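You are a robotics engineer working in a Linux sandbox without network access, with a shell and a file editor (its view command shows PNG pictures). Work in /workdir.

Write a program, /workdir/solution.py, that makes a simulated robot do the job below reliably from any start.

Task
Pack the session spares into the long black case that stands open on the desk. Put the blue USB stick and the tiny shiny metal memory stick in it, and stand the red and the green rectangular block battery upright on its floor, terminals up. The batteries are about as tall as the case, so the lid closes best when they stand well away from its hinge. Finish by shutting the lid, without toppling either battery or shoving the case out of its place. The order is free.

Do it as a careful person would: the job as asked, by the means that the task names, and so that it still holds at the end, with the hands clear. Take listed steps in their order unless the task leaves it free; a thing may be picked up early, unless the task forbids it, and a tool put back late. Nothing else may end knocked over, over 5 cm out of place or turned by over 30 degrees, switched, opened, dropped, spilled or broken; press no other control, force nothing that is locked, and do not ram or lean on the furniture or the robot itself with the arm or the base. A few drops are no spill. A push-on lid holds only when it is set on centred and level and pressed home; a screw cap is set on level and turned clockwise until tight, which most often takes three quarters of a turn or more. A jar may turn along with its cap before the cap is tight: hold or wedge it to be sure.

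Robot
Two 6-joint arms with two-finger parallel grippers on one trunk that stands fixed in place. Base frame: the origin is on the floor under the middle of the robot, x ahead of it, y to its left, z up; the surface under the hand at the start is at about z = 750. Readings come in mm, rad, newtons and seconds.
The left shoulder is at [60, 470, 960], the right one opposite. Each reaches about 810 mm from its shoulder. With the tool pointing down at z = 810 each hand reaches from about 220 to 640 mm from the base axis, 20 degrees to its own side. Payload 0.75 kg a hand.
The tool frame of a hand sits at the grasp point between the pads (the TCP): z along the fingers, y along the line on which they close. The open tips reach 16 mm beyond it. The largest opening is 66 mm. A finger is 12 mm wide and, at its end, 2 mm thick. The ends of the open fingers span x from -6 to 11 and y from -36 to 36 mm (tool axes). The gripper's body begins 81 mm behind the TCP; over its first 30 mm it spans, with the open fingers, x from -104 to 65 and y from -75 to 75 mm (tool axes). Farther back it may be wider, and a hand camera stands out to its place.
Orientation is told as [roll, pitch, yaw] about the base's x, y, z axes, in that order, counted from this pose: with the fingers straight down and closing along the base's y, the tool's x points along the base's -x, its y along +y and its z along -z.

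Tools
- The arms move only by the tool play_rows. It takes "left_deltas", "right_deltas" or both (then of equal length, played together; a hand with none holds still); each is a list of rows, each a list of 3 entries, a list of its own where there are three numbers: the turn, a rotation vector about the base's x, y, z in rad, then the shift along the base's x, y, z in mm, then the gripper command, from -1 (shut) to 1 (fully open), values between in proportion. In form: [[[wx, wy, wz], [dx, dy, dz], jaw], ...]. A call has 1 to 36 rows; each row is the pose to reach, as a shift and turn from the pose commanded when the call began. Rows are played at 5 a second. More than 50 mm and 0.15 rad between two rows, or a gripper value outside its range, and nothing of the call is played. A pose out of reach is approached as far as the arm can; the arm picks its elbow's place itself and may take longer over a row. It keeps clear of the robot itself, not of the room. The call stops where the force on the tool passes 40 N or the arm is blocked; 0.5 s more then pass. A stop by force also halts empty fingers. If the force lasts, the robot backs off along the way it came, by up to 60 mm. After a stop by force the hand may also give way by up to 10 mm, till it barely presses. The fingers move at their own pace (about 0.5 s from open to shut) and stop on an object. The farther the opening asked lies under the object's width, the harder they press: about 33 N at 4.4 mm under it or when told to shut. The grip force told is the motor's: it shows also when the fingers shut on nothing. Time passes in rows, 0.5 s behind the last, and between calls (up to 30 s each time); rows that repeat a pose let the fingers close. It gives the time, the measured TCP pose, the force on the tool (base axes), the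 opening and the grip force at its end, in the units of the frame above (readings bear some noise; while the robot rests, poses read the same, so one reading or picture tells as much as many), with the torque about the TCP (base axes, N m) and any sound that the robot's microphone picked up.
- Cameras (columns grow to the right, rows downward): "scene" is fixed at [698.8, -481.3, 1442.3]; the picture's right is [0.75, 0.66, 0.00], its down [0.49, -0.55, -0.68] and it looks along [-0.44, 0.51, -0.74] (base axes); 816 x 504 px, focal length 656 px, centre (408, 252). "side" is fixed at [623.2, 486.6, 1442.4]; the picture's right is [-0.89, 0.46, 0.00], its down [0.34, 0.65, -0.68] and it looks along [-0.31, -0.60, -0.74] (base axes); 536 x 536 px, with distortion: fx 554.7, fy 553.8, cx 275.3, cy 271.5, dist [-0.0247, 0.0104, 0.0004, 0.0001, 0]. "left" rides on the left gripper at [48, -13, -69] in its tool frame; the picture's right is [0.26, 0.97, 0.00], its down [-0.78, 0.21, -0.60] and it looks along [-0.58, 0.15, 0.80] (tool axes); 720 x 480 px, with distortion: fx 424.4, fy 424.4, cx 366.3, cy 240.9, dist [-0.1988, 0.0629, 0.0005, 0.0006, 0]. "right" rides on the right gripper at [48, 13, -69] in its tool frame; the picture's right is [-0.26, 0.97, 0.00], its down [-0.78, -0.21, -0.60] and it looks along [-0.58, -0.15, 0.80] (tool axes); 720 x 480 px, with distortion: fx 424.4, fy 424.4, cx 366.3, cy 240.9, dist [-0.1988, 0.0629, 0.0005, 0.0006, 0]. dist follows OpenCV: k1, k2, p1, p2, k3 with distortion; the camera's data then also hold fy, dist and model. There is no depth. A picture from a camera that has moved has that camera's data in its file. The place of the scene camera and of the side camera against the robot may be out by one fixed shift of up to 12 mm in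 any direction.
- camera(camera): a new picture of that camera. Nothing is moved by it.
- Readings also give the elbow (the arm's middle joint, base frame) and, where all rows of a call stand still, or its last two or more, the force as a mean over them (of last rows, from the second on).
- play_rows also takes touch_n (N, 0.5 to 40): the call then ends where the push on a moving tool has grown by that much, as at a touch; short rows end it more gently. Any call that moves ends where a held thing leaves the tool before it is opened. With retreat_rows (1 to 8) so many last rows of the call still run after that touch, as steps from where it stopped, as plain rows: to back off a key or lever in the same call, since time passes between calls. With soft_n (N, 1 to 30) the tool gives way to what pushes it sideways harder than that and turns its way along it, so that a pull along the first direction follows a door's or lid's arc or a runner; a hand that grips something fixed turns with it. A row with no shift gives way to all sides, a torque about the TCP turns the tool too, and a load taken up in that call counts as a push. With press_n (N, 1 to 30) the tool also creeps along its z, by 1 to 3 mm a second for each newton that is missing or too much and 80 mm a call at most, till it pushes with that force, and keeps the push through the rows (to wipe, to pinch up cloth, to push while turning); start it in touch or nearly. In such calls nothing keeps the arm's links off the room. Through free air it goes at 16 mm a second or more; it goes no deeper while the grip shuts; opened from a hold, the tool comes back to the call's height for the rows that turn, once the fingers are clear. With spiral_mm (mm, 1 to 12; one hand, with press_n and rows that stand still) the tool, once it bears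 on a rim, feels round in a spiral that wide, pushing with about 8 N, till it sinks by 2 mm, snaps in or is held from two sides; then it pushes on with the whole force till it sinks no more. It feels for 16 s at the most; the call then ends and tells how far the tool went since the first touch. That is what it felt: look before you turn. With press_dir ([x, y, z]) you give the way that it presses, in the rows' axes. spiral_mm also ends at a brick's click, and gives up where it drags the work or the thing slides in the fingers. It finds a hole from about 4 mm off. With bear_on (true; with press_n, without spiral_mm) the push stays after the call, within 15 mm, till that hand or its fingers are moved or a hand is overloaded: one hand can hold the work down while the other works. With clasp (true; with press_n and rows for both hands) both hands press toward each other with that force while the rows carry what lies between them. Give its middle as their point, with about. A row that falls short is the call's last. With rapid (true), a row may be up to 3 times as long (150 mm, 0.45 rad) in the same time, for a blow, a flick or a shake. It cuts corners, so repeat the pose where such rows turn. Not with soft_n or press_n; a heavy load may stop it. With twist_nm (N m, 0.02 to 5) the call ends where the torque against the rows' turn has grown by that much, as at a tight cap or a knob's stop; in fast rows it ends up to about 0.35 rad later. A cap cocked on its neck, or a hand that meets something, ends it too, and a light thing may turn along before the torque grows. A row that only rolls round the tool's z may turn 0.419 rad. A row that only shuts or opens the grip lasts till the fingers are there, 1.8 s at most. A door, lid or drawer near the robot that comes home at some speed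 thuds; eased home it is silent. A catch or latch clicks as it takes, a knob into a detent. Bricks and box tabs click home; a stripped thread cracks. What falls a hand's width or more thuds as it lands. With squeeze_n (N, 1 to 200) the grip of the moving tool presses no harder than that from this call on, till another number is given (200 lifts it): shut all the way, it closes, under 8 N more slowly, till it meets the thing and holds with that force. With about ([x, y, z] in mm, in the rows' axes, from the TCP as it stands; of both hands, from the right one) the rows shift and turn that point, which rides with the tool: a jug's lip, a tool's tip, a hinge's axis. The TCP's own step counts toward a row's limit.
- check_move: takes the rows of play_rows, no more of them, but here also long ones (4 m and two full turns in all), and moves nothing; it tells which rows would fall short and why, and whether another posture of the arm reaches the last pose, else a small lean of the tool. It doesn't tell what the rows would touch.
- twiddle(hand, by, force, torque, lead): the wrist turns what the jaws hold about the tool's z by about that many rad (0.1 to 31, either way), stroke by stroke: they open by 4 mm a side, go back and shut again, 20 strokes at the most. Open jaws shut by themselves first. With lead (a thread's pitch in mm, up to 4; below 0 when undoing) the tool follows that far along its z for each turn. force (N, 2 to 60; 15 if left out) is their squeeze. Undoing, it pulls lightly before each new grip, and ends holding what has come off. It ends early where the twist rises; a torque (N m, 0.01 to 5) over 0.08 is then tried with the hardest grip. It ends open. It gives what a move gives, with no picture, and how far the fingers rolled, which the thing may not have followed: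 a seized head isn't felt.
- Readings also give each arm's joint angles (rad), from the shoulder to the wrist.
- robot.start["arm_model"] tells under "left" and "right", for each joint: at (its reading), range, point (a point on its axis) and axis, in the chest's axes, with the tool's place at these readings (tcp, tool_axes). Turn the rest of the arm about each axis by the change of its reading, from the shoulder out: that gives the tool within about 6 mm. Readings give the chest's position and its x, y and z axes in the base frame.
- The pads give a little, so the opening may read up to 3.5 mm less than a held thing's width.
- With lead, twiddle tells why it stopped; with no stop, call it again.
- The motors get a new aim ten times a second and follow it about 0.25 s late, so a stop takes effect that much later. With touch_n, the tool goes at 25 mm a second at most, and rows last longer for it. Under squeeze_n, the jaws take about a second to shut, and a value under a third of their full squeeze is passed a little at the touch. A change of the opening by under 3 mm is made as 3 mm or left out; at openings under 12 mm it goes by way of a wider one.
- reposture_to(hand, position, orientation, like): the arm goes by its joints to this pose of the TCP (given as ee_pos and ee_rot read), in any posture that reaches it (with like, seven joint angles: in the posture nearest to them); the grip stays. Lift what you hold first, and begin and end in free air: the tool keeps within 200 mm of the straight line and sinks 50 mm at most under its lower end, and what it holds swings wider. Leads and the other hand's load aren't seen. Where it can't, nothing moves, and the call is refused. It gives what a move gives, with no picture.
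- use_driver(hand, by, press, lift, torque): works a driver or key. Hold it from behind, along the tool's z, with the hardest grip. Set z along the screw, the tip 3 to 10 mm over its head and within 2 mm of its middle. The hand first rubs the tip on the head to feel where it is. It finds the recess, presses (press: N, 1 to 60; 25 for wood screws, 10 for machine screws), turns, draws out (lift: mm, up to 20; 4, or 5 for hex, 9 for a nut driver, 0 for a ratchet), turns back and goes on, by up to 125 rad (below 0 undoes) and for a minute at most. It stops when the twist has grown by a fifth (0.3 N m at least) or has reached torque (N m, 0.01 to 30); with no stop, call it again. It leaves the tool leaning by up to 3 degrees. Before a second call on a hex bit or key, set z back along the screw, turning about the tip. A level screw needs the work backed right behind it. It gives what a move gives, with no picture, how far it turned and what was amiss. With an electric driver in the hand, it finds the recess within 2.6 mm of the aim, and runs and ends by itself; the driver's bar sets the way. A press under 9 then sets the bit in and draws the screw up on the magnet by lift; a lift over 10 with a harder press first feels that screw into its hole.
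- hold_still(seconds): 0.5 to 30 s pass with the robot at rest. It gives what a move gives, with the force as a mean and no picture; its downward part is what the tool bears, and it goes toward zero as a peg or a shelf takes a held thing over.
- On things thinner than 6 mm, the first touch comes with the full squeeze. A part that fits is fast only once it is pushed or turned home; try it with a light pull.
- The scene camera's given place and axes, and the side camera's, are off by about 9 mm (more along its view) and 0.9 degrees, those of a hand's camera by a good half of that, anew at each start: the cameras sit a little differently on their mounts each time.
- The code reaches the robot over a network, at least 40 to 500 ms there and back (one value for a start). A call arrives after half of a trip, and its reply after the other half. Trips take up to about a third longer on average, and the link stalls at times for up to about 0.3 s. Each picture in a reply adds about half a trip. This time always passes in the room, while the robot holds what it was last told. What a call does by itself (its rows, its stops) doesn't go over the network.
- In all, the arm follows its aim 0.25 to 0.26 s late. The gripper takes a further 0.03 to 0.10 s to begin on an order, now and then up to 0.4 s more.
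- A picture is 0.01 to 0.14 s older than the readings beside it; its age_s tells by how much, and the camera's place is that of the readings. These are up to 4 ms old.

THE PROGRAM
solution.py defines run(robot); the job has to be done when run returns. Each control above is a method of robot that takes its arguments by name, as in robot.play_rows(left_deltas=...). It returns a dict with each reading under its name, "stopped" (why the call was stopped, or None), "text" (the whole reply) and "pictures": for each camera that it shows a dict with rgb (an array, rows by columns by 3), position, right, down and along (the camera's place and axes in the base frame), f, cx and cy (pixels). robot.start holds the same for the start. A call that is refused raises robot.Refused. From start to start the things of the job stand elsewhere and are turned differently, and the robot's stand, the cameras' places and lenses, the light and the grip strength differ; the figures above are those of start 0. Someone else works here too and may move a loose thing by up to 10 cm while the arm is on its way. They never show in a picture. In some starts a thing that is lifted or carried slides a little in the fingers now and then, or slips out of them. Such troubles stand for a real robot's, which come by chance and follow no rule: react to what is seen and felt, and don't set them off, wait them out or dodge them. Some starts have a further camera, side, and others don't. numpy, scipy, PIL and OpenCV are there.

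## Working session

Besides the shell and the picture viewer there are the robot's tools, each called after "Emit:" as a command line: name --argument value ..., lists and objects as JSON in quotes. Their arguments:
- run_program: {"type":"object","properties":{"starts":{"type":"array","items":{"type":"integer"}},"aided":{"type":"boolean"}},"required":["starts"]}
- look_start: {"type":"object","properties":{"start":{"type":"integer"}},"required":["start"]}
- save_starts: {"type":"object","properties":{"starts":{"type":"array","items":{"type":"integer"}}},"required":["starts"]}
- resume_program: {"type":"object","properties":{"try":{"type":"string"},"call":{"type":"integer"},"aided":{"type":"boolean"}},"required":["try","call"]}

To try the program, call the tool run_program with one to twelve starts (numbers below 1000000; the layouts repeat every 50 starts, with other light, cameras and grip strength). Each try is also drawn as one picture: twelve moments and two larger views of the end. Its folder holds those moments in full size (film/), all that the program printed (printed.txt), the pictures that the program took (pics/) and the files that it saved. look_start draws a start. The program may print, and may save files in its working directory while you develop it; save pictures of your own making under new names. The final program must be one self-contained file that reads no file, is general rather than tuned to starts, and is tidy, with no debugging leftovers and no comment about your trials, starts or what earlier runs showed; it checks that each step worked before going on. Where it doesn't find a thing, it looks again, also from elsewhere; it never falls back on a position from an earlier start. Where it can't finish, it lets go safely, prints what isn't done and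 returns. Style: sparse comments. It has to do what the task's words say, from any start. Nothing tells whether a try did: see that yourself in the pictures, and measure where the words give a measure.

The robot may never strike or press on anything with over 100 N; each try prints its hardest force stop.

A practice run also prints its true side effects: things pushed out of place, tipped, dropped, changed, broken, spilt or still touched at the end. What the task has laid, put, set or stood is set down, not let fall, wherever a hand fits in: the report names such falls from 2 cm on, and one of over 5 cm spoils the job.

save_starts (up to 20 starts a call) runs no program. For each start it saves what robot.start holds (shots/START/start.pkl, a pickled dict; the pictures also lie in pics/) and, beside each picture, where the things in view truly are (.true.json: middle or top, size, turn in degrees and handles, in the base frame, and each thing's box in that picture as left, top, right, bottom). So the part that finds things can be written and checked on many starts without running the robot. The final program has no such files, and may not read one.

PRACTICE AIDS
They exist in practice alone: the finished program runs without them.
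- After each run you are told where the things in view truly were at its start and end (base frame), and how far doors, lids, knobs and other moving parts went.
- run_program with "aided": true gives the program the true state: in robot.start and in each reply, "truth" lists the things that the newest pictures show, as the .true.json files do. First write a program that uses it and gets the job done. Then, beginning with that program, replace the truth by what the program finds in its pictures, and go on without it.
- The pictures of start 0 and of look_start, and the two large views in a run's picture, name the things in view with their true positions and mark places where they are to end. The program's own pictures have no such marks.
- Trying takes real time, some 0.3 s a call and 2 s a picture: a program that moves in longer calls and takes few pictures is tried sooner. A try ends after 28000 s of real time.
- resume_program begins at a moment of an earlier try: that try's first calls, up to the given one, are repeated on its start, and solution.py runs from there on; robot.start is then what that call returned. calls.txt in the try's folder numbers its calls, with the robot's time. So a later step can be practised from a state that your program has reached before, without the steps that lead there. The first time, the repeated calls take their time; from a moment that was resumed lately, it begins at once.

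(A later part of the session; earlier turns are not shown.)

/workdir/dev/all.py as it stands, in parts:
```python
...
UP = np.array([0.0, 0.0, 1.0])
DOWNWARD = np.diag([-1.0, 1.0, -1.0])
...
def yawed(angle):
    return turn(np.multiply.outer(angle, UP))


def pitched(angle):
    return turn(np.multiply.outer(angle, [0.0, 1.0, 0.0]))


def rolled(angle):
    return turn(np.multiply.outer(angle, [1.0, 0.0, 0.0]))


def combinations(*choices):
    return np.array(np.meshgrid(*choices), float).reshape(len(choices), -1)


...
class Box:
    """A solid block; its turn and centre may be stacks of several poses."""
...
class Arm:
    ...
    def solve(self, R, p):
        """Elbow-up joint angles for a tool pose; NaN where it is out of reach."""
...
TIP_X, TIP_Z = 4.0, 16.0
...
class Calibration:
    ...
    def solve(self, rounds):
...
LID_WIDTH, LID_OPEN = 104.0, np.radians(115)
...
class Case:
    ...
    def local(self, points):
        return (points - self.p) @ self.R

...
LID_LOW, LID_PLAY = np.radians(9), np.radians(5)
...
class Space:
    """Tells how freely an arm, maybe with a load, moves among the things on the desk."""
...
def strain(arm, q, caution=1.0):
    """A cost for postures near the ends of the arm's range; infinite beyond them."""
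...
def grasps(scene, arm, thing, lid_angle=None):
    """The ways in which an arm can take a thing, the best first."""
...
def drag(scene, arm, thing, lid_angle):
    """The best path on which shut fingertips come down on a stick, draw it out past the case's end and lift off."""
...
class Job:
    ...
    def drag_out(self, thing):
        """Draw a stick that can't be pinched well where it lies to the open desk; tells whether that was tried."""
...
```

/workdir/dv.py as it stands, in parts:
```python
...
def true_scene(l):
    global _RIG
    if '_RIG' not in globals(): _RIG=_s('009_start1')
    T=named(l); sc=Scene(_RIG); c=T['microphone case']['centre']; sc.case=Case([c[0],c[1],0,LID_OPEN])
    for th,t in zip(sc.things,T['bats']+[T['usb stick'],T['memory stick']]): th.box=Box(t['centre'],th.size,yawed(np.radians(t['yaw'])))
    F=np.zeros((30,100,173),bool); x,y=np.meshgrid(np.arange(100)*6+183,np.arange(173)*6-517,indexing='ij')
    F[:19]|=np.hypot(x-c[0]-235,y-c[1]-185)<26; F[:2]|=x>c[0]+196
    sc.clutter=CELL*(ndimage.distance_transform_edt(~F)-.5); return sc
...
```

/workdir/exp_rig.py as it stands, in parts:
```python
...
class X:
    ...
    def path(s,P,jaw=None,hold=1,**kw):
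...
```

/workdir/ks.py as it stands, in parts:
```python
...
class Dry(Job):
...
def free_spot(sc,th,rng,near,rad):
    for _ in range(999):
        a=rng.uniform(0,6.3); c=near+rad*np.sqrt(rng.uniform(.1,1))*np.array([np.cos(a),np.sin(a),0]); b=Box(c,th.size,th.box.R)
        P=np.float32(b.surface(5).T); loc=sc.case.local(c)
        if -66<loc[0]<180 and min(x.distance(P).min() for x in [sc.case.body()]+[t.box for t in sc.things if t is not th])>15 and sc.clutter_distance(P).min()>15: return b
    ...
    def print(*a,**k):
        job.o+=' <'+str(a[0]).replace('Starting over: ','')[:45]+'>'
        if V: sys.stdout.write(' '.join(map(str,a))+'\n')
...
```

View /workdir/dev/m.png

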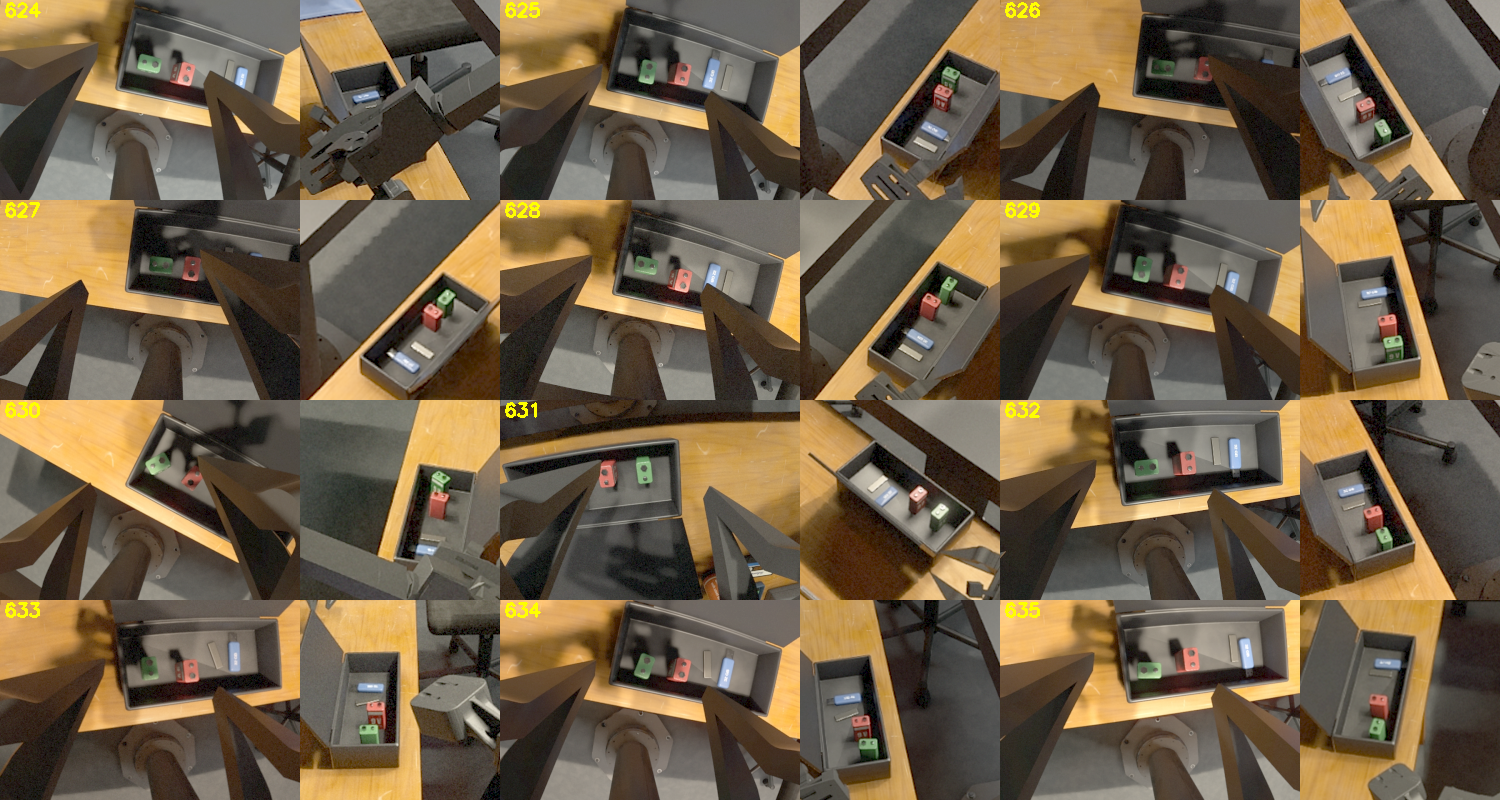

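Emit:
run_program --starts '[636,637,638,639,640,641,642,643,644,645,646,647]'

```text
start 636: the program ran to its end; ended at 303 s after 138 calls; force stops 0; side effects: none; picture: runs/054_start636/film.png
truly, at the start (base frame, mm): usb stick middle [505.0, -171.0, 754.0], turned 101.0 degrees; microphone case inside top [380.0, 0.0, 755.0], turned -90.0 degrees; memory stick middle [476.0, -258.0, 752.0], turned -51.0 degrees; block battery middle [421.0, 157.0, 774.0], turned 61.0 degrees; block battery middle [502.0, 100.0, 774.0], turned 90.0 degrees; microphone case lid middle [455.0, 0.0, 848.0], turned to 115.0 degrees (shut 0.0, open 115.0); microphone case middle [380.0, 0.0, 776.0], turned -90.0 degrees; percussion shaker middle [615.0, 185.0, 805.0], turned -90.0 degrees; touch stylus middle [590.0, 49.0, 754.0], turned -85.0 degrees; cassette middle [605.0, 290.0, 755.0], turned -96.0 degrees; screen cleaning pad middle [685.0, 70.0, 764.0], turned -98.0 degrees
truly, at the end (base frame, mm): microphone case lid middle [379.0, 1.0, 806.0], turned to 1.0 degrees (shut 0.0, open 115.0); microfibre cloth middle [470.0, -549.0, 753.0], its own corners [[305.0, -380.0, 753.0], [303.0, -703.0, 754.0], [626.0, -711.0, 753.0], [628.0, -388.0, 755.0]], 100% lying open; cassette middle [605.0, 290.0, 755.0], turned -96.0 degrees; cassette middle [620.0, 420.0, 755.0], turned -86.0 degrees; percussion shaker middle [615.0, 185.0, 805.0], turned -90.0 degrees; mug middle [625.0, 570.0, 797.0], turned 50.0 degrees; microphone case middle [380.0, 1.0, 776.0], turned -90.0 degrees; rechargeable battery middle [700.0, 300.0, 761.0], turned 0.0 degrees; rechargeable battery middle [700.0, 268.0, 761.0], turned 0.0 degrees; battery tray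 middle [700.0, 270.0, 758.0], turned -90.0 degrees; green patch lead middle [699.0, -266.0, 771.0]; headphone lead middle [724.0, -352.0, 786.0]; rechargeable battery middle [700.0, 239.0, 761.0], turned 0.0 degrees
truly, parts that move: microphone case lid turns from 0 (shut) to 115 (open) degrees: 115 at the start, 1 to 115 on the way, 1 at the end; tape stop key slides from 0 (shut) to 4 (open) mm: -0 at the start, -0 to -0 on the way, -0 at the end; tape rewind key slides from 0 (shut) to 4 (open) mm: -0 at the start, -0 to -0 on the way, -0 at the end

start 637: the program ran to its end; ended at 264 s after 121 calls; force stops 0; side effects: none; picture: runs/054_start637/film.png
truly, at the start (base frame, mm): usb stick middle [458.0, -278.0, 754.0], turned -130.0 degrees; microphone case inside top [430.0, 0.0, 755.0], turned -90.0 degrees; memory stick middle [521.0, -255.0, 752.0], turned 76.0 degrees; block battery middle [383.0, 212.0, 774.0], turned -2.0 degrees; block battery middle [533.0, 222.0, 774.0], turned -132.0 degrees; microphone case lid middle [505.0, 0.0, 848.0], turned to 115.0 degrees (shut 0.0, open 115.0); microphone case middle [430.0, 0.0, 776.0], turned -90.0 degrees; percussion shaker middle [665.0, 185.0, 805.0], turned -90.0 degrees; touch stylus middle [640.0, 49.0, 754.0], turned -85.0 degrees; cassette middle [655.0, 290.0, 755.0], turned -96.0 degrees; screen cleaning pad middle [735.0, 70.0, 764.0], turned -98.0 degrees; rechargeable battery middle [750.0, 239.0, 761.0], turned 0.0 degrees
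truly, at the end (base frame, mm): microphone case lid middle [428.0, 0.0, 806.0], turned to 1.2 degrees (shut 0.0, open 115.0); microfibre cloth middle [520.0, -549.0, 753.0], its own corners [[355.0, -380.0, 753.0], [353.0, -703.0, 754.0], [676.0, -711.0, 753.0], [678.0, -388.0, 755.0]], 100% lying open; cassette middle [655.0, 290.0, 755.0], turned -96.0 degrees; cassette middle [670.0, 420.0, 755.0], turned -86.0 degrees; percussion shaker middle [665.0, 185.0, 805.0], turned -90.0 degrees; mug middle [675.0, 570.0, 797.0], turned 50.0 degrees; microphone case middle [430.0, 0.0, 776.0], turned -90.0 degrees
truly, parts that move: microphone case lid turns from 0 (shut) to 115 (open) degrees: 115 at the start, 1.1 to 115 on the way, 1.2 at the end

start 638: the program ran to its end; ended at 351 s after 160 calls; force stops 0; side effects: none; picture: runs/054_start638/film.png
truly, at the start (base frame, mm): usb stick middle [487.0, -222.0, 754.0], turned 146.0 degrees; microphone case inside top [480.0, 0.0, 755.0], turned -90.0 degrees; memory stick middle [602.0, -123.0, 752.0], turned -86.0 degrees; block battery middle [507.0, 238.0, 774.0], turned 151.0 degrees; block battery middle [551.0, 140.0, 774.0], turned 3.0 degrees; microphone case lid middle [555.0, 0.0, 848.0], turned to 115.0 degrees (shut 0.0, open 115.0); microphone case middle [480.0, 0.0, 776.0], turned -90.0 degrees
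truly, at the end (base frame, mm): memory stick middle [622.0, -29.0, 752.0], turned -81.0 degrees; microphone case lid middle [478.0, -2.0, 806.0], turned to 1.3 degrees (shut 0.0, open 115.0); microfibre cloth middle [571.0, -549.0, 753.0], its own corners [[405.0, -379.0, 753.0], [403.0, -703.0, 754.0], [726.0, -711.0, 753.0], [728.0, -388.0, 755.0]], 100% lying open
truly, parts that move: microphone case lid turns from 0 (shut) to 115 (open) degrees: 115 at the start, 1.2 to 115 on the way, 1.3 at the end; top grey drawer unit drawer slides from 0 (shut) to 455 (open) mm: 0 at the start, 0 to 0 on the way, 0 at the end; cassette lid turns from 0 (shut) to 100 (open) degrees: -0 at the start, -0 to -0 on the way, -0 at the end
Starting over: the memory stick is not where it was
Starting over: the memory stick is out of reach
Starting over: the memory stick is out of reach
Not done: the memory stick has not been set down in the case.

start 639: the program ran to its end; ended at 280 s after 120 calls; force stops 0; side effects: none; picture: runs/054_start639/film.png
truly, at the start (base frame, mm): usb stick middle [500.0, -316.0, 754.0], turned 60.0 degrees; microphone case inside top [430.0, 0.0, 755.0], turned -90.0 degrees; memory stick middle [456.0, -157.0, 752.0], turned -9.0 degrees; block battery middle [466.0, 160.0, 774.0], turned 61.0 degrees; block battery middle [488.0, 217.0, 774.0], turned -171.0 degrees; microphone case lid middle [505.0, 0.0, 848.0], turned to 115.0 degrees (shut 0.0, open 115.0); microphone case middle [430.0, 0.0, 776.0], turned -90.0 degrees; percussion shaker middle [665.0, 185.0, 805.0], turned -90.0 degrees; cassette middle [655.0, 290.0, 755.0], turned -96.0 degrees; touch stylus middle [640.0, 50.0, 754.0], turned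 -85.0 degrees; screen cleaning pad middle [735.0, 70.0, 764.0], turned -98.0 degrees; rechargeable battery middle [750.0, 239.0, 761.0], turned 0.0 degrees; cassette middle [670.0, 420.0, 755.0], turned -86.0 degrees
truly, at the end (base frame, mm): microphone case lid middle [428.0, -1.0, 806.0], turned to 1.2 degrees (shut 0.0, open 115.0); microfibre cloth middle [521.0, -549.0, 753.0], its own corners [[355.0, -379.0, 753.0], [353.0, -703.0, 754.0], [676.0, -711.0, 753.0], [678.0, -388.0, 755.0]], 100% lying open; cassette middle [655.0, 290.0, 755.0], turned -96.0 degrees; cassette middle [670.0, 420.0, 755.0], turned -86.0 degrees; percussion shaker middle [665.0, 185.0, 805.0], turned -90.0 degrees; mug middle [675.0, 570.0, 797.0], turned 50.0 degrees; microphone case middle [430.0, -1.0, 776.0], turned -90.0 degrees
truly, parts that move: microphone case lid turns from 0 (shut) to 115 (open) degrees: 115 at the start, 1.2 to 115 on the way, 1.2 at the end

start 640: the program ran to its end; ended at 326 s after 120 calls; force stops 0; side effects: none; picture: runs/054_start640/film.png
truly, at the start (base frame, mm): usb stick middle [331.0, -331.0, 754.0], turned -31.0 degrees; microphone case inside top [380.0, -50.0, 755.0], turned -90.0 degrees; memory stick middle [340.0, -253.0, 752.0], turned -86.0 degrees; block battery middle [318.0, 87.0, 774.0], turned 18.0 degrees; block battery middle [455.0, 87.0, 774.0], turned -152.0 degrees; microphone case lid middle [455.0, -50.0, 848.0], turned to 115.0 degrees (shut 0.0, open 115.0); microphone case middle [380.0, -50.0, 776.0], turned -90.0 degrees; percussion shaker middle [615.0, 135.0, 805.0], turned -90.0 degrees; yellow patch lead middle [680.0, -214.0, 769.0]; touch stylus middle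 [590.0, 0.0, 754.0], turned -85.0 degrees; red patch lead middle [688.0, -137.0, 769.0]; green patch lead middle [699.0, -316.0, 771.0]; cassette middle [605.0, 240.0, 755.0], turned -96.0 degrees; headphone lead middle [724.0, -402.0, 786.0]; screen cleaning pad middle [685.0, 20.0, 764.0], turned -98.0 degrees; disc write button middle [847.0, -253.0, 954.0], slid to -0.0 (shut 0.0, open 2.0)
truly, at the end (base frame, mm): microphone case lid middle [380.0, -45.0, 806.0], turned to 1.0 degrees (shut 0.0, open 115.0); microfibre cloth middle [471.0, -599.0, 753.0], its own corners [[305.0, -429.0, 753.0], [303.0, -753.0, 754.0], [626.0, -761.0, 753.0], [628.0, -438.0, 755.0]], 100% lying open; cassette middle [620.0, 370.0, 755.0], turned -86.0 degrees; mug middle [625.0, 520.0, 797.0], turned 50.0 degrees; cassette middle [605.0, 240.0, 755.0], turned -96.0 degrees; microphone case middle [382.0, -45.0, 776.0], turned -90.0 degrees; percussion shaker middle [615.0, 135.0, 805.0], turned -90.0 degrees; water bottle middle [630.0, 640.0, 856.0], turned -90.0 degrees; green patch lead middle [699.0, -316.0, 771.0]; tape play key middle [722.0, 370.0, 795.0], slid to -0.0 (shut 0.0, open 4.0); tape rewind key middle [722.0, 414.0, 795.0], slid to -0.0 (shut 0.0, open 4.0); tape stop key middle [722.0, 326.0, 795.0], slid to -0.0 (shut 0.0, open 4.0); yellow patch lead middle [680.0, -214.0, 769.0]
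truly, parts that move: microphone case lid turns from 0 (shut) to 115 (open) degrees: 115 at the start, 0.9 to 115 on the way, 1 at the end; disc write button slides from 0 (shut) to 2 (open) mm: -0 at the start, -0 to -0 on the way, -0 at the end; tape stop key slides from 0 (shut) to 4 (open) mm: -0 at the start, -0 to -0 on the way, -0 at the end; tape play key slides from 0 (shut) to 4 (open) mm: -0 at the start, -0 to -0 on the way, -0 at the end; tape rewind key slides from 0 (shut) to 4 (open) mm: -0 at the start, -0 to -0 on the way, -0 at the end; headphone level knob turns from 0 (shut) to 270 (open) degrees: 0 at the start, 0 to 0 on the way, 0 at the end

start 641: the program ran to its end; ended at 334 s after 161 calls; force stops 0; side effects: none; picture: runs/054_start641/film.png
truly, at the start (base frame, mm): usb stick middle [378.0, -322.0, 754.0], turned -29.0 degrees; microphone case inside top [430.0, 0.0, 755.0], turned -90.0 degrees; memory stick middle [586.0, -182.0, 752.0], turned -89.0 degrees; block battery middle [361.0, 161.0, 774.0], turned -167.0 degrees; block battery middle [456.0, 222.0, 774.0], turned -71.0 degrees; microphone case lid middle [505.0, 0.0, 848.0], turned to 115.0 degrees (shut 0.0, open 115.0); microphone case middle [430.0, 0.0, 776.0], turned -90.0 degrees; percussion shaker middle [665.0, 185.0, 805.0], turned -90.0 degrees; touch stylus middle [640.0, 49.0, 754.0], turned -85.0 degrees; cassette middle [655.0, 290.0, 755.0], turned -96.0 degrees
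truly, at the end (base frame, mm): microphone case lid middle [428.0, 1.0, 806.0], turned to 1.2 degrees (shut 0.0, open 115.0); microfibre cloth middle [520.0, -549.0, 753.0], its own corners [[355.0, -380.0, 753.0], [353.0, -703.0, 754.0], [676.0, -711.0, 753.0], [678.0, -388.0, 755.0]], 100% lying open; cassette middle [655.0, 290.0, 755.0], turned -96.0 degrees; cassette middle [670.0, 420.0, 755.0], turned -86.0 degrees; mug middle [675.0, 570.0, 797.0], turned 50.0 degrees; percussion shaker middle [665.0, 185.0, 805.0], turned -90.0 degrees; microphone case middle [430.0, 1.0, 776.0], turned -90.0 degrees
truly, parts that move: microphone case lid turns from 0 (shut) to 115 (open) degrees: 115 at the start, 1.2 to 115 on the way, 1.2 at the end
Starting over: the USB stick is not where it was

start 642: the program ran to its end; ended at 351 s after 142 calls; force stops 0; side effects: none; picture: runs/054_start642/film.png
truly, at the start (base frame, mm): usb stick middle [420.0, -347.0, 754.0], turned -65.0 degrees; microphone case inside top [480.0, -50.0, 755.0], turned -90.0 degrees; memory stick middle [667.0, -324.0, 752.0], turned 23.0 degrees; block battery middle [472.0, 169.0, 774.0], turned -89.0 degrees; block battery middle [524.0, 98.0, 774.0], turned -18.0 degrees; microphone case lid middle [555.0, -50.0, 848.0], turned to 115.0 degrees (shut 0.0, open 115.0); microphone case middle [480.0, -50.0, 776.0], turned -90.0 degrees; percussion shaker middle [715.0, 135.0, 805.0], turned -90.0 degrees; touch stylus middle [690.0, -1.0, 754.0], turned -85.0 degrees
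truly, at the end (base frame, mm): microphone case lid middle [478.0, -50.0, 806.0], turned to 1.2 degrees (shut 0.0, open 115.0); microfibre cloth middle [570.0, -599.0, 753.0], its own corners [[405.0, -430.0, 753.0], [403.0, -753.0, 754.0], [726.0, -761.0, 753.0], [728.0, -438.0, 755.0]], 100% lying open; microphone case middle [480.0, -50.0, 776.0], turned -90.0 degrees
truly, parts that move: microphone case lid turns from 0 (shut) to 115 (open) degrees: 115 at the start, 1.2 to 115 on the way, 1.2 at the end; tape stop key slides from 0 (shut) to 4 (open) mm: -0 at the start, -0 to -0 on the way, -0 at the end; tape play key slides from 0 (shut) to 4 (open) mm: -0 at the start, -0 to -0 on the way, -0 at the end; tape rewind key slides from 0 (shut) to 4 (open) mm: -0 at the start, -0 to -0 on the way, -0 at the end; headphone level knob turns from 0 (shut) to 270 (open) degrees: 0 at the start, 0 to 0 on the way, 0 at the end

start 643: the program ran to its end; ended at 256 s after 118 calls; force stops 0; side effects: none; picture: runs/054_start643/film.png
truly, at the start (base frame, mm): usb stick middle [473.0, -340.0, 754.0], turned 132.0 degrees; microphone case inside top [430.0, 0.0, 755.0], turned -90.0 degrees; memory stick middle [515.0, -271.0, 752.0], turned -34.0 degrees; block battery middle [400.0, 216.0, 774.0], turned -87.0 degrees; block battery middle [601.0, 184.0, 774.0], turned 165.0 degrees; microphone case lid middle [505.0, 0.0, 848.0], turned to 115.0 degrees (shut 0.0, open 115.0); microphone case middle [430.0, 0.0, 776.0], turned -90.0 degrees; percussion shaker middle [665.0, 185.0, 805.0], turned -90.0 degrees; touch stylus middle [640.0, 49.0, 754.0], turned -85.0 degrees
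truly, at the end (base frame, mm): microphone case lid middle [428.0, -1.0, 806.0], turned to 1.1 degrees (shut 0.0, open 115.0); microfibre cloth middle [520.0, -549.0, 753.0], its own corners [[355.0, -380.0, 753.0], [353.0, -703.0, 754.0], [676.0, -711.0, 753.0], [678.0, -388.0, 755.0]], 100% lying open; cassette middle [655.0, 290.0, 755.0], turned -96.0 degrees; cassette middle [670.0, 420.0, 755.0], turned -86.0 degrees; percussion shaker middle [665.0, 185.0, 805.0], turned -90.0 degrees; mug middle [675.0, 570.0, 797.0], turned 50.0 degrees; microphone case middle [430.0, -1.0, 776.0], turned -90.0 degrees
truly, parts that move: microphone case lid turns from 0 (shut) to 115 (open) degrees: 115 at the start, 1 to 115 on the way, 1.1 at the end

start 644: the program ran to its end; ended at 347 s after 141 calls; force stops 0; side effects: none; picture: runs/054_start644/film.png
truly, at the start (base frame, mm): usb stick middle [416.0, -180.0, 754.0], turned 148.0 degrees; microphone case inside top [430.0, 0.0, 755.0], turned -90.0 degrees; memory stick middle [599.0, -92.0, 752.0], turned 9.0 degrees; block battery middle [481.0, 207.0, 774.0], turned 24.0 degrees; block battery middle [581.0, 120.0, 774.0], turned 67.0 degrees; microphone case lid middle [505.0, 0.0, 848.0], turned to 115.0 degrees (shut 0.0, open 115.0); microphone case middle [430.0, 0.0, 776.0], turned -90.0 degrees; touch stylus middle [640.0, 50.0, 754.0], turned -85.0 degrees
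truly, at the end (base frame, mm): microphone case lid middle [432.0, 0.0, 806.0], turned to 1.1 degrees (shut 0.0, open 115.0); microfibre cloth middle [521.0, -549.0, 753.0], its own corners [[355.0, -379.0, 753.0], [353.0, -703.0, 754.0], [676.0, -711.0, 753.0], [678.0, -388.0, 755.0]], 100% lying open; cassette middle [655.0, 290.0, 755.0], turned -96.0 degrees; cassette middle [670.0, 420.0, 755.0], turned -86.0 degrees; mug middle [675.0, 570.0, 797.0], turned 50.0 degrees; percussion shaker middle [665.0, 185.0, 805.0], turned -90.0 degrees; microphone case middle [434.0, 0.0, 776.0], turned -90.0 degrees
truly, parts that move: microphone case lid turns from 0 (shut) to 115 (open) degrees: 115 at the start, 1 to 115 on the way, 1.1 at the end

start 645: the program ran to its end; ended at 273 s after 116 calls; force stops 0; side effects: none; picture: runs/054_start645/film.png
truly, at the start (base frame, mm): usb stick middle [454.0, -305.0, 754.0], turned -140.0 degrees; microphone case inside top [380.0, 0.0, 755.0], turned -90.0 degrees; memory stick middle [439.0, -140.0, 752.0], turned 148.0 degrees; block battery middle [350.0, 167.0, 774.0], turned 87.0 degrees; block battery middle [402.0, 139.0, 774.0], turned -24.0 degrees; microphone case lid middle [455.0, 0.0, 848.0], turned to 115.0 degrees (shut 0.0, open 115.0); microphone case middle [380.0, 0.0, 776.0], turned -90.0 degrees; percussion shaker middle [615.0, 185.0, 805.0], turned -90.0 degrees; touch stylus middle [590.0, 49.0, 754.0], turned -85.0 degrees; yellow patch lead middle [680.0, -164.0, 769.0]; red patch lead middle [688.0, -87.0, 769.0]; cassette middle [605.0, 290.0, 755.0], turned -96.0 degrees; green patch lead middle [699.0, -266.0, 771.0]; screen cleaning pad middle [685.0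, 70.0, 764.0], turned -98.0 degrees; headphone lead middle [724.0, -352.0, 786.0]
truly, at the end (base frame, mm): microphone case lid middle [378.0, 1.0, 806.0], turned to 1.2 degrees (shut 0.0, open 115.0); microfibre cloth middle [470.0, -549.0, 753.0], its own corners [[305.0, -380.0, 753.0], [303.0, -703.0, 754.0], [626.0, -711.0, 753.0], [628.0, -388.0, 755.0]], 100% lying open; cassette middle [605.0, 290.0, 755.0], turned -96.0 degrees; cassette middle [620.0, 420.0, 755.0], turned -86.0 degrees; percussion shaker middle [615.0, 185.0, 805.0], turned -90.0 degrees; mug middle [625.0, 570.0, 797.0], turned 50.0 degrees; microphone case middle [380.0, 1.0, 776.0], turned -90.0 degrees; tape stop key middle [722.0, 376.0, 795.0], slid to -0.0 (shut 0.0, open 4.0); rechargeable battery middle [700.0, 300.0, 761.0], turned 0.0 degrees; tape rewind key middle [722.0, 464.0, 795.0], slid to -0.0 (shut 0.0, open 4.0); green patch lead middle [699.0, -266.0, 771.0]; rechargeable battery middle [700.0, 268.0, 761.0], turned 0.0 degrees; headphone lead middle [724.0, -352.0, 786.0]; battery tray middle [700.0, 270.0, 758.0], turned -90.0 degrees
truly, parts that move: microphone case lid turns from 0 (shut) to 115 (open) degrees: 115 at the start, 1.1 to 115 on the way, 1.2 at the end; tape stop key slides from 0 (shut) to 4 (open) mm: -0 at the start, -0 to -0 on the way, -0 at the end; tape play key slides from 0 (shut) to 4 (open) mm: -0 at the start, -0 to -0 on the way, -0 at the end; tape rewind key slides from 0 (shut) to 4 (open) mm: -0 at the start, -0 to -0 on the way, -0 at the end

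start 646: the program ran to its end; ended at 341 s after 141 calls; force stops 0; side effects: none; picture: runs/054_start646/film.png
truly, at the start (base frame, mm): usb stick middle [399.0, -369.0, 754.0], turned -43.0 degrees; microphone case inside top [430.0, -50.0, 755.0], turned -90.0 degrees; memory stick middle [544.0, -229.0, 752.0], turned 18.0 degrees; block battery middle [462.0, 91.0, 774.0], turned 148.0 degrees; block battery middle [618.0, 102.0, 774.0], turned -1.0 degrees; microphone case lid middle [505.0, -50.0, 848.0], turned to 115.0 degrees (shut 0.0, open 115.0); microphone case middle [430.0, -50.0, 776.0], turned -90.0 degrees; percussion shaker middle [665.0, 135.0, 805.0], turned -90.0 degrees; touch stylus middle [640.0, -1.0, 754.0], turned -85.0 degrees; yellow patch lead middle [730.0, -214.0, 769.0]; cassette middle [655.0, 240.0, 755.0], turned -96.0 degrees; red patch lead middle [738.0, -137.0, 769.0]
truly, at the end (base frame, mm): microphone case lid middle [429.0, -49.0, 806.0], turned to 1.2 degrees (shut 0.0, open 115.0); microfibre cloth middle [520.0, -599.0, 753.0], its own corners [[355.0, -430.0, 753.0], [353.0, -753.0, 754.0], [676.0, -761.0, 753.0], [678.0, -438.0, 755.0]], 100% lying open; microphone case middle [431.0, -49.0, 776.0], turned -90.0 degrees; cassette middle [670.0, 370.0, 755.0], turned -86.0 degrees; mug middle [675.0, 520.0, 797.0], turned 50.0 degrees; cassette middle [655.0, 240.0, 755.0], turned -96.0 degrees; lid middle [680.0, 640.0, 960.0], turned -90.0 degrees; percussion shaker middle [665.0, 135.0, 805.0], turned -90.0 degrees
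truly, parts that move: microphone case lid turns from 0 (shut) to 115 (open) degrees: 115 at the start, 1.2 to 115 on the way, 1.2 at the end

start 647: the program ran to its end; ended at 261 s after 114 calls; force stops 0; side effects: none; picture: runs/054_start647/film.png
truly, at the start (base frame, mm): usb stick middle [481.0, -244.0, 754.0], turned 110.0 degrees; microphone case inside top [430.0, 0.0, 755.0], turned -90.0 degrees; memory stick middle [519.0, -328.0, 752.0], turned 173.0 degrees; block battery middle [472.0, 226.0, 774.0], turned 65.0 degrees; block battery middle [559.0, 246.0, 774.0], turned 25.0 degrees; microphone case lid middle [505.0, 0.0, 848.0], turned to 115.0 degrees (shut 0.0, open 115.0); microphone case middle [430.0, 0.0, 776.0], turned -90.0 degrees; percussion shaker middle [665.0, 185.0, 805.0], turned -90.0 degrees; touch stylus middle [640.0, 49.0, 754.0], turned -85.0 degrees
truly, at the end (base frame, mm): microphone case lid middle [426.0, -6.0, 806.0], turned to 1.1 degrees (shut 0.0, open 115.0); microfibre cloth middle [520.0, -549.0, 753.0], its own corners [[355.0, -380.0, 753.0], [353.0, -703.0, 754.0], [676.0, -711.0, 753.0], [678.0, -388.0, 755.0]], 100% lying open; cassette middle [655.0, 290.0, 755.0], turned -96.0 degrees; cassette middle [670.0, 420.0, 755.0], turned -86.0 degrees; mug middle [675.0, 570.0, 797.0], turned 50.0 degrees; percussion shaker middle [665.0, 185.0, 805.0], turned -90.0 degrees; microphone case middle [428.0, -6.0, 776.0], turned -90.0 degrees
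truly, parts that move: microphone case lid turns from 0 (shut) to 115 (open) degrees: 115 at the start, 1 to 115 on the way, 1.1 at the end; tape stop key slides from 0 (shut) to 4 (open) mm: -0 at the start, -0 to -0 on the way, -0 at the end
```

```bash
cd /workdir && python chk.py 054_; cp dev/m.png dev/n.png; python - <<'E'
import glob,cv2,numpy as np
rows=[]
for r in ('052_start621','051_start602','051_start607'):
    P=sorted(glob.glob(f'runs/{r}/pics/*.png')); H=[p for p in P if 'left' in p or 'right' in p][:-2]; F=[p for p in P if 'scene' in p]
    rows.append(np.hstack([cv2.resize((255*(cv2.imread(p)/255.)**.5).astype(np.uint8),(375,250),interpolation=cv2.INTER_AREA) for p in [H[-2],H[-5],H[-6],F[-3]]]))
cv2.imwrite('dev/m.png',np.vstack(rows))
E
```

```text
(no output)
```

View /workdir/dev/n.png

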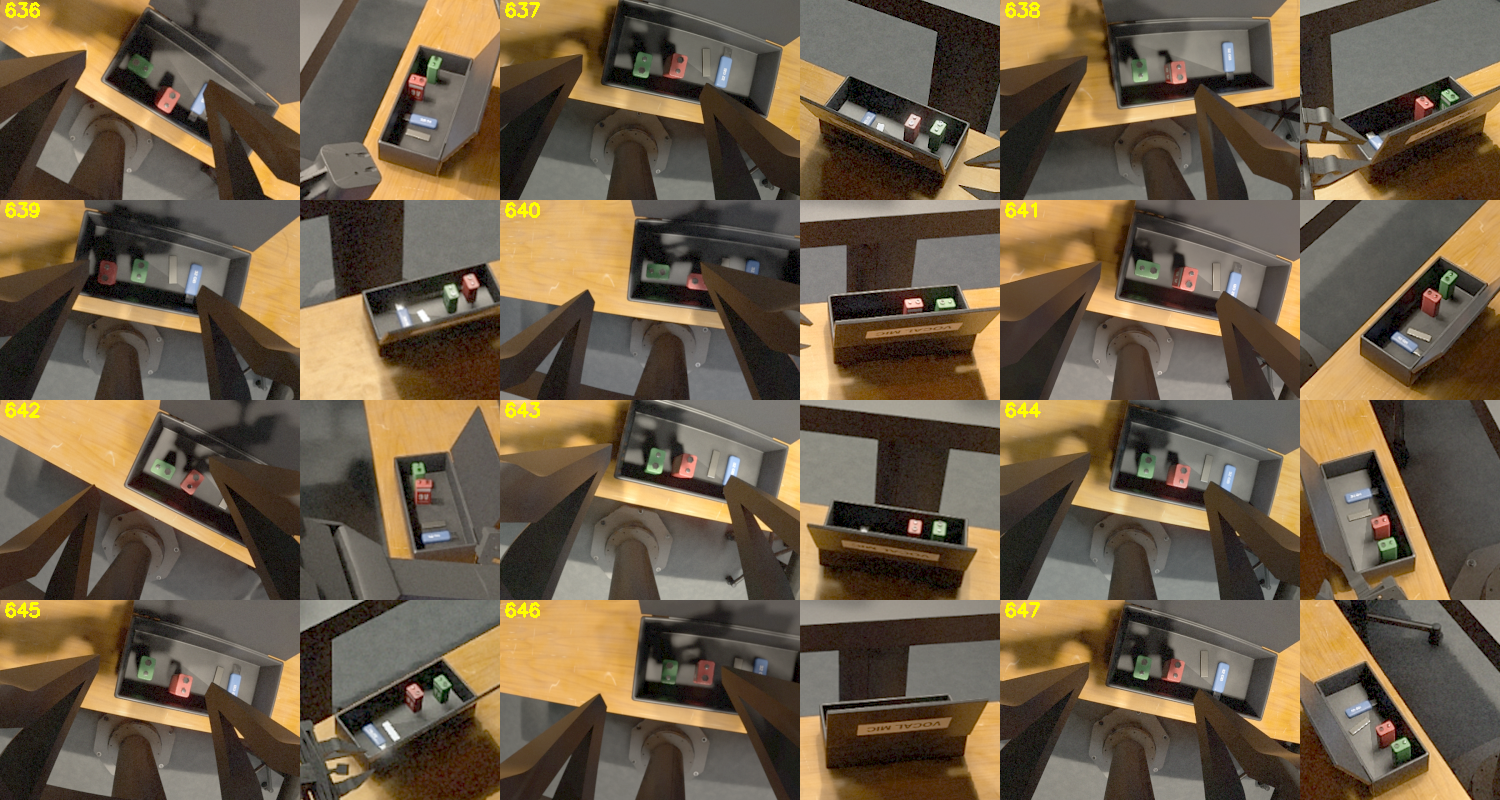

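View /workdir/dev/m.png

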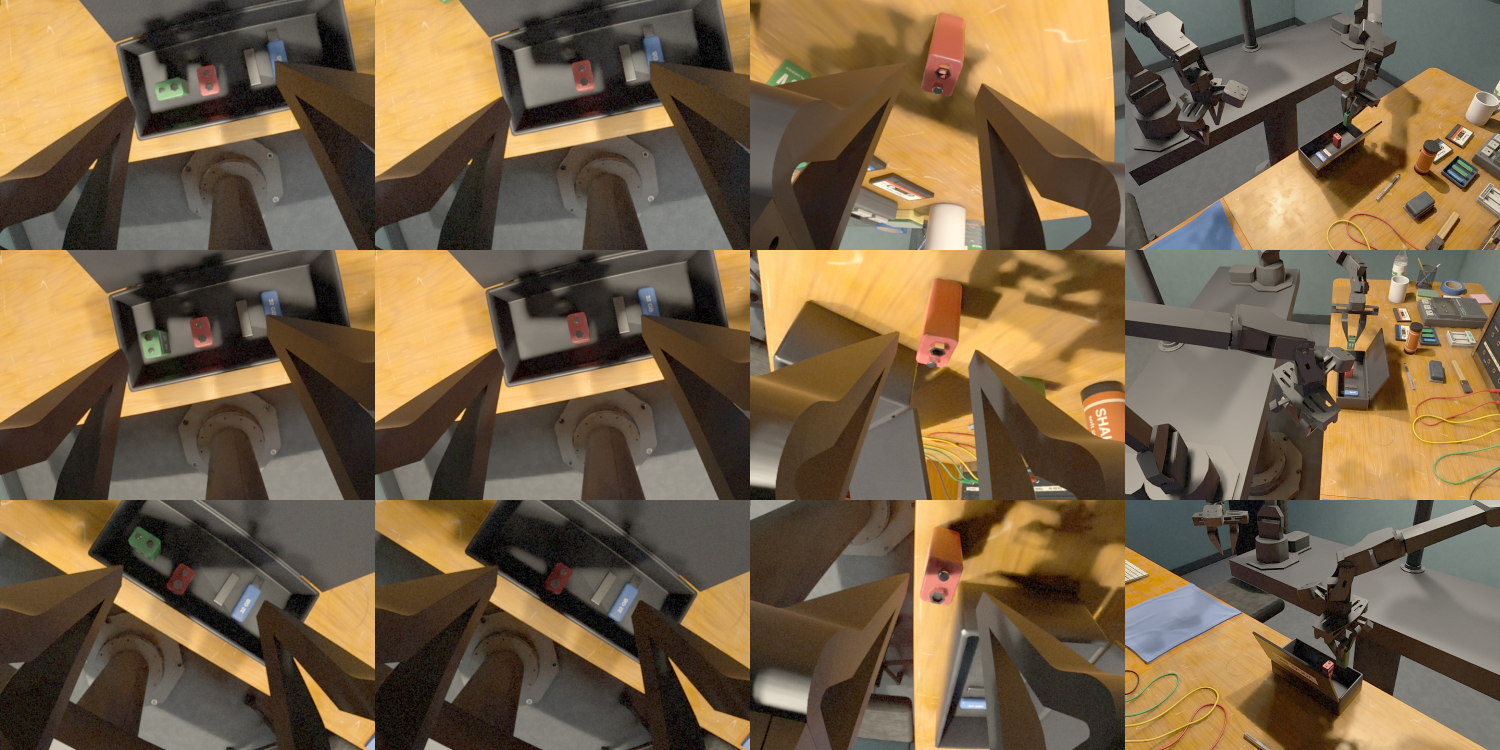

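```bash
cd /workdir && cat > t55.py <<'E'
import sys
sys.argv=['x','plain','0:0']
exec(open('ks.py').read())
def say(*a): print('   ',*a)
sc=true_scene(38); sc.battery_side=1; job=Dry(sc)
th=sc.things[3]; th.box=Box([622,-29,752.5],th.size,yawed(np.radians(-81)))
for sc.caution in (1,.4,0):
    for arm in job.arms:
        for lid in (None,LID_LOW):
            g=list(islice(grasps(sc,arm,th,lid),1)); d=drag(sc,arm,th,lid)
            print(sc.caution,arm.name,lid and 'low',g and '%.1f'%g[0].cost,d and '%.1f'%d[0])
print(job.arms[0].lengths)
sc.caution=1
print(job.drag_out(th))
E
python t55.py; python - <<'E'
import glob,os
print(len(glob.glob('runs/054_start638/pics/*.png')), ' '.join(os.path.basename(p)[:-4] for p in sorted(glob.glob('runs/054_start638/pics/*.png'))[28:52]))
E
```

```text
1 left None [] None
1 left low [] None
1 right None [] None
1 right low [] None
0.4 left None [] None
0.4 left low [] None
0.4 right None [] None
0.4 right low [] None
0 left None [] None
0 left low [] None
0 right None [] None
0 right low [] None
[ 306.  300.  200.]
    drag []
    drag []
False
74 068_right 070_left 071_right 073_scene 074_side 077_left 078_right 080_left 081_right 084_left 085_right 087_left 088_right 091_left 092_right 093_scene 094_side 097_left 098_right 100_left 101_right 103_left 104_right 107_left
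```

```bash
cd /workdir && cat > t56.py <<'E'
import sys
sys.argv=['x','plain','0:0']
exec(open('ks.py').read())
np.set_printoptions(precision=1)
sc=true_scene(38); sc.battery_side=1; job=Dry(sc)
th=sc.things[3]; th.box=Box([622,-29,752.5],th.size,yawed(np.radians(-81)))
arm=job.arms[1]; print(arm.shoulder,arm.errors[:6]*57)
yaw,tilt,roll=combinations(np.r_[0:360:10],np.r_[-70:71:5],np.r_[-50:51:10])
R=yawed(np.radians(yaw))@rolled(np.radians(roll))@pitched(np.radians(tilt))@DOWNWARD
top=th.box.centre+2.5*UP
q=arm.solve(R,top-R@[TIP_X,0,TIP_Z])
s=strain(arm,q); ok=np.isfinite(s); print(ok.sum(),'min lean',np.degrees(np.arccos(-R[ok,2,2])).min())
for c in (1,.4,0):
  sc.caution=c
  for ang,lid in ((LID_OPEN,True),(LID_LOW,True),(0,True),(0,False)):
    room=Space(sc,arm,th,None,ang,lid).room(q[ok],0,True)
    i=np.argsort(-room)[:3]
    print(c,round(np.degrees(ang)),lid,(room>0).sum(),[(round(room[k],1),int(yaw[ok][k]),int(tilt[ok][k]),int(roll[ok][k]),round(s[ok][k],1)) for k in i])
E
python t56.py | sed 's/np.float64//g'
```

```text
[  60.1 -469.9  960. ] [-1.  -0.1  0.1  1.5  2.1 -2.7]
389 min lean 39.668454078656666
1 115 True 0 [((-10.1), 20, -60, 0, (1.9)), ((-10.1), 30, -55, -20, (2.1)), ((-10.1), 230, 40, 30, (2.2))]
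1 9 True 0 [((-8.4), 50, -50, 10, (2.4)), ((-9.1), 120, -5, -40, (3.2)), ((-9.2), 310, 15, 50, (2.3))]
1 0 True 0 [((-6.8), 150, 0, -50, (2.2)), ((-8.3), 320, 5, 50, (2.3)), ((-8.4), 50, -50, 10, (2.4))]
1 0 False 0 [((-4.8), 240, 40, 10, (2.6)), ((-4.9), 150, 0, -50, (2.2)), ((-6.4), 60, -45, -10, (2.5))]
0.4 115 True 0 [((-4.9), 20, -60, 0, (1.9)), ((-4.9), 30, -55, -20, (2.1)), ((-4.9), 230, 40, 30, (2.2))]
0.4 9 True 0 [((-4.2), 50, -50, 10, (2.4)), ((-4.2), 120, -5, -40, (3.2)), ((-4.5), 310, 15, 50, (2.3))]
0.4 0 True 0 [((-2.7), 150, 0, -50, (2.2)), ((-3.9), 320, 5, 50, (2.3)), ((-3.9), 340, -15, 40, (2.8))]
0.4 0 False 0 [((-0.7), 240, 40, 10, (2.6)), ((-0.9), 150, 0, -50, (2.2)), ((-2.2), 60, -45, -10, (2.5))]
0 115 True 0 [((-1.5), 200, 35, -20, (3.2)), ((-1.5), 180, 40, -20, (2.5)), ((-1.5), 170, 40, -30, (2.3))]
0 9 True 0 [((-1.5), 250, 30, 50, (2.0)), ((-1.5), 190, 35, -20, (2.9)), ((-1.5), 190, 35, -30, (2.4))]
0 0 True 0 [((-0.0), 150, 0, -50, (2.2)), ((-1.5), 240, 35, 20, (2.9)), ((-1.5), 180, 40, -20, (2.5))]
0 0 False 5 [((2.0), 240, 40, 10, (2.6)), ((1.9), 150, 0, -50, (2.2)), ((0.5), 60, -45, -10, (2.5))]
```

```bash
cd /workdir && cat > t57.py <<'E'
import sys
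k=int(sys.argv[1]); sys.argv=['x','plain','0:0']
exec(open('ks.py').read())
bad=[];n=0
for l in range(k,50,2):
    sc=true_scene(l); sc.battery_side=1; job=Dry(sc); rng=np.random.default_rng(l)
    for ti in (2,3):
        th=sc.things[ti]; b0=th.box
        for rep in range(10):
            while 1:
                b=free_spot(sc,th,rng,b0.centre,100)
                if np.linalg.norm(b.centre-b0.centre)>40: break
            th.box=b; n+=1; loc=sc.case.local(b.centre)
            if loc[0]<40 or loc[1]<-230 and b.centre[0]<650: continue
            ways=[(job.arms[1],None),(job.arms[1],LID_LOW),(job.arms[0],None),(job.arms[0],LID_LOW)]
            ok=False
            for sc.caution in (.4,0):
                ok=ok or any(list(islice(grasps(sc,a,th,lid),1)) for a,lid in ways) or sc.caution and any(drag(sc,a,th,lid) for a,lid in ways)
            if not ok: bad.append((l,ti,b.centre,b.R)); print(l,ti,sc.case.p[:2],loc[:2],flush=True)
        th.box=b0
print(len(bad),n); pickle.dump(bad,open(f'dev/bad{k}.pkl','wb'))
E
export OMP_NUM_THREADS=1; (timeout 560 python t57.py 0 > dev/a.txt &  timeout 560 python t57.py 1 > dev/b.txt; wait); cat dev/a.txt dev/b.txt
```

```text
0 500
23 3 [480. -50.] [ 132.    4.]
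23 3 [480. -50.] [ 96.   8.]
23 3 [480. -50.] [ 152.    5.]
3 500
```

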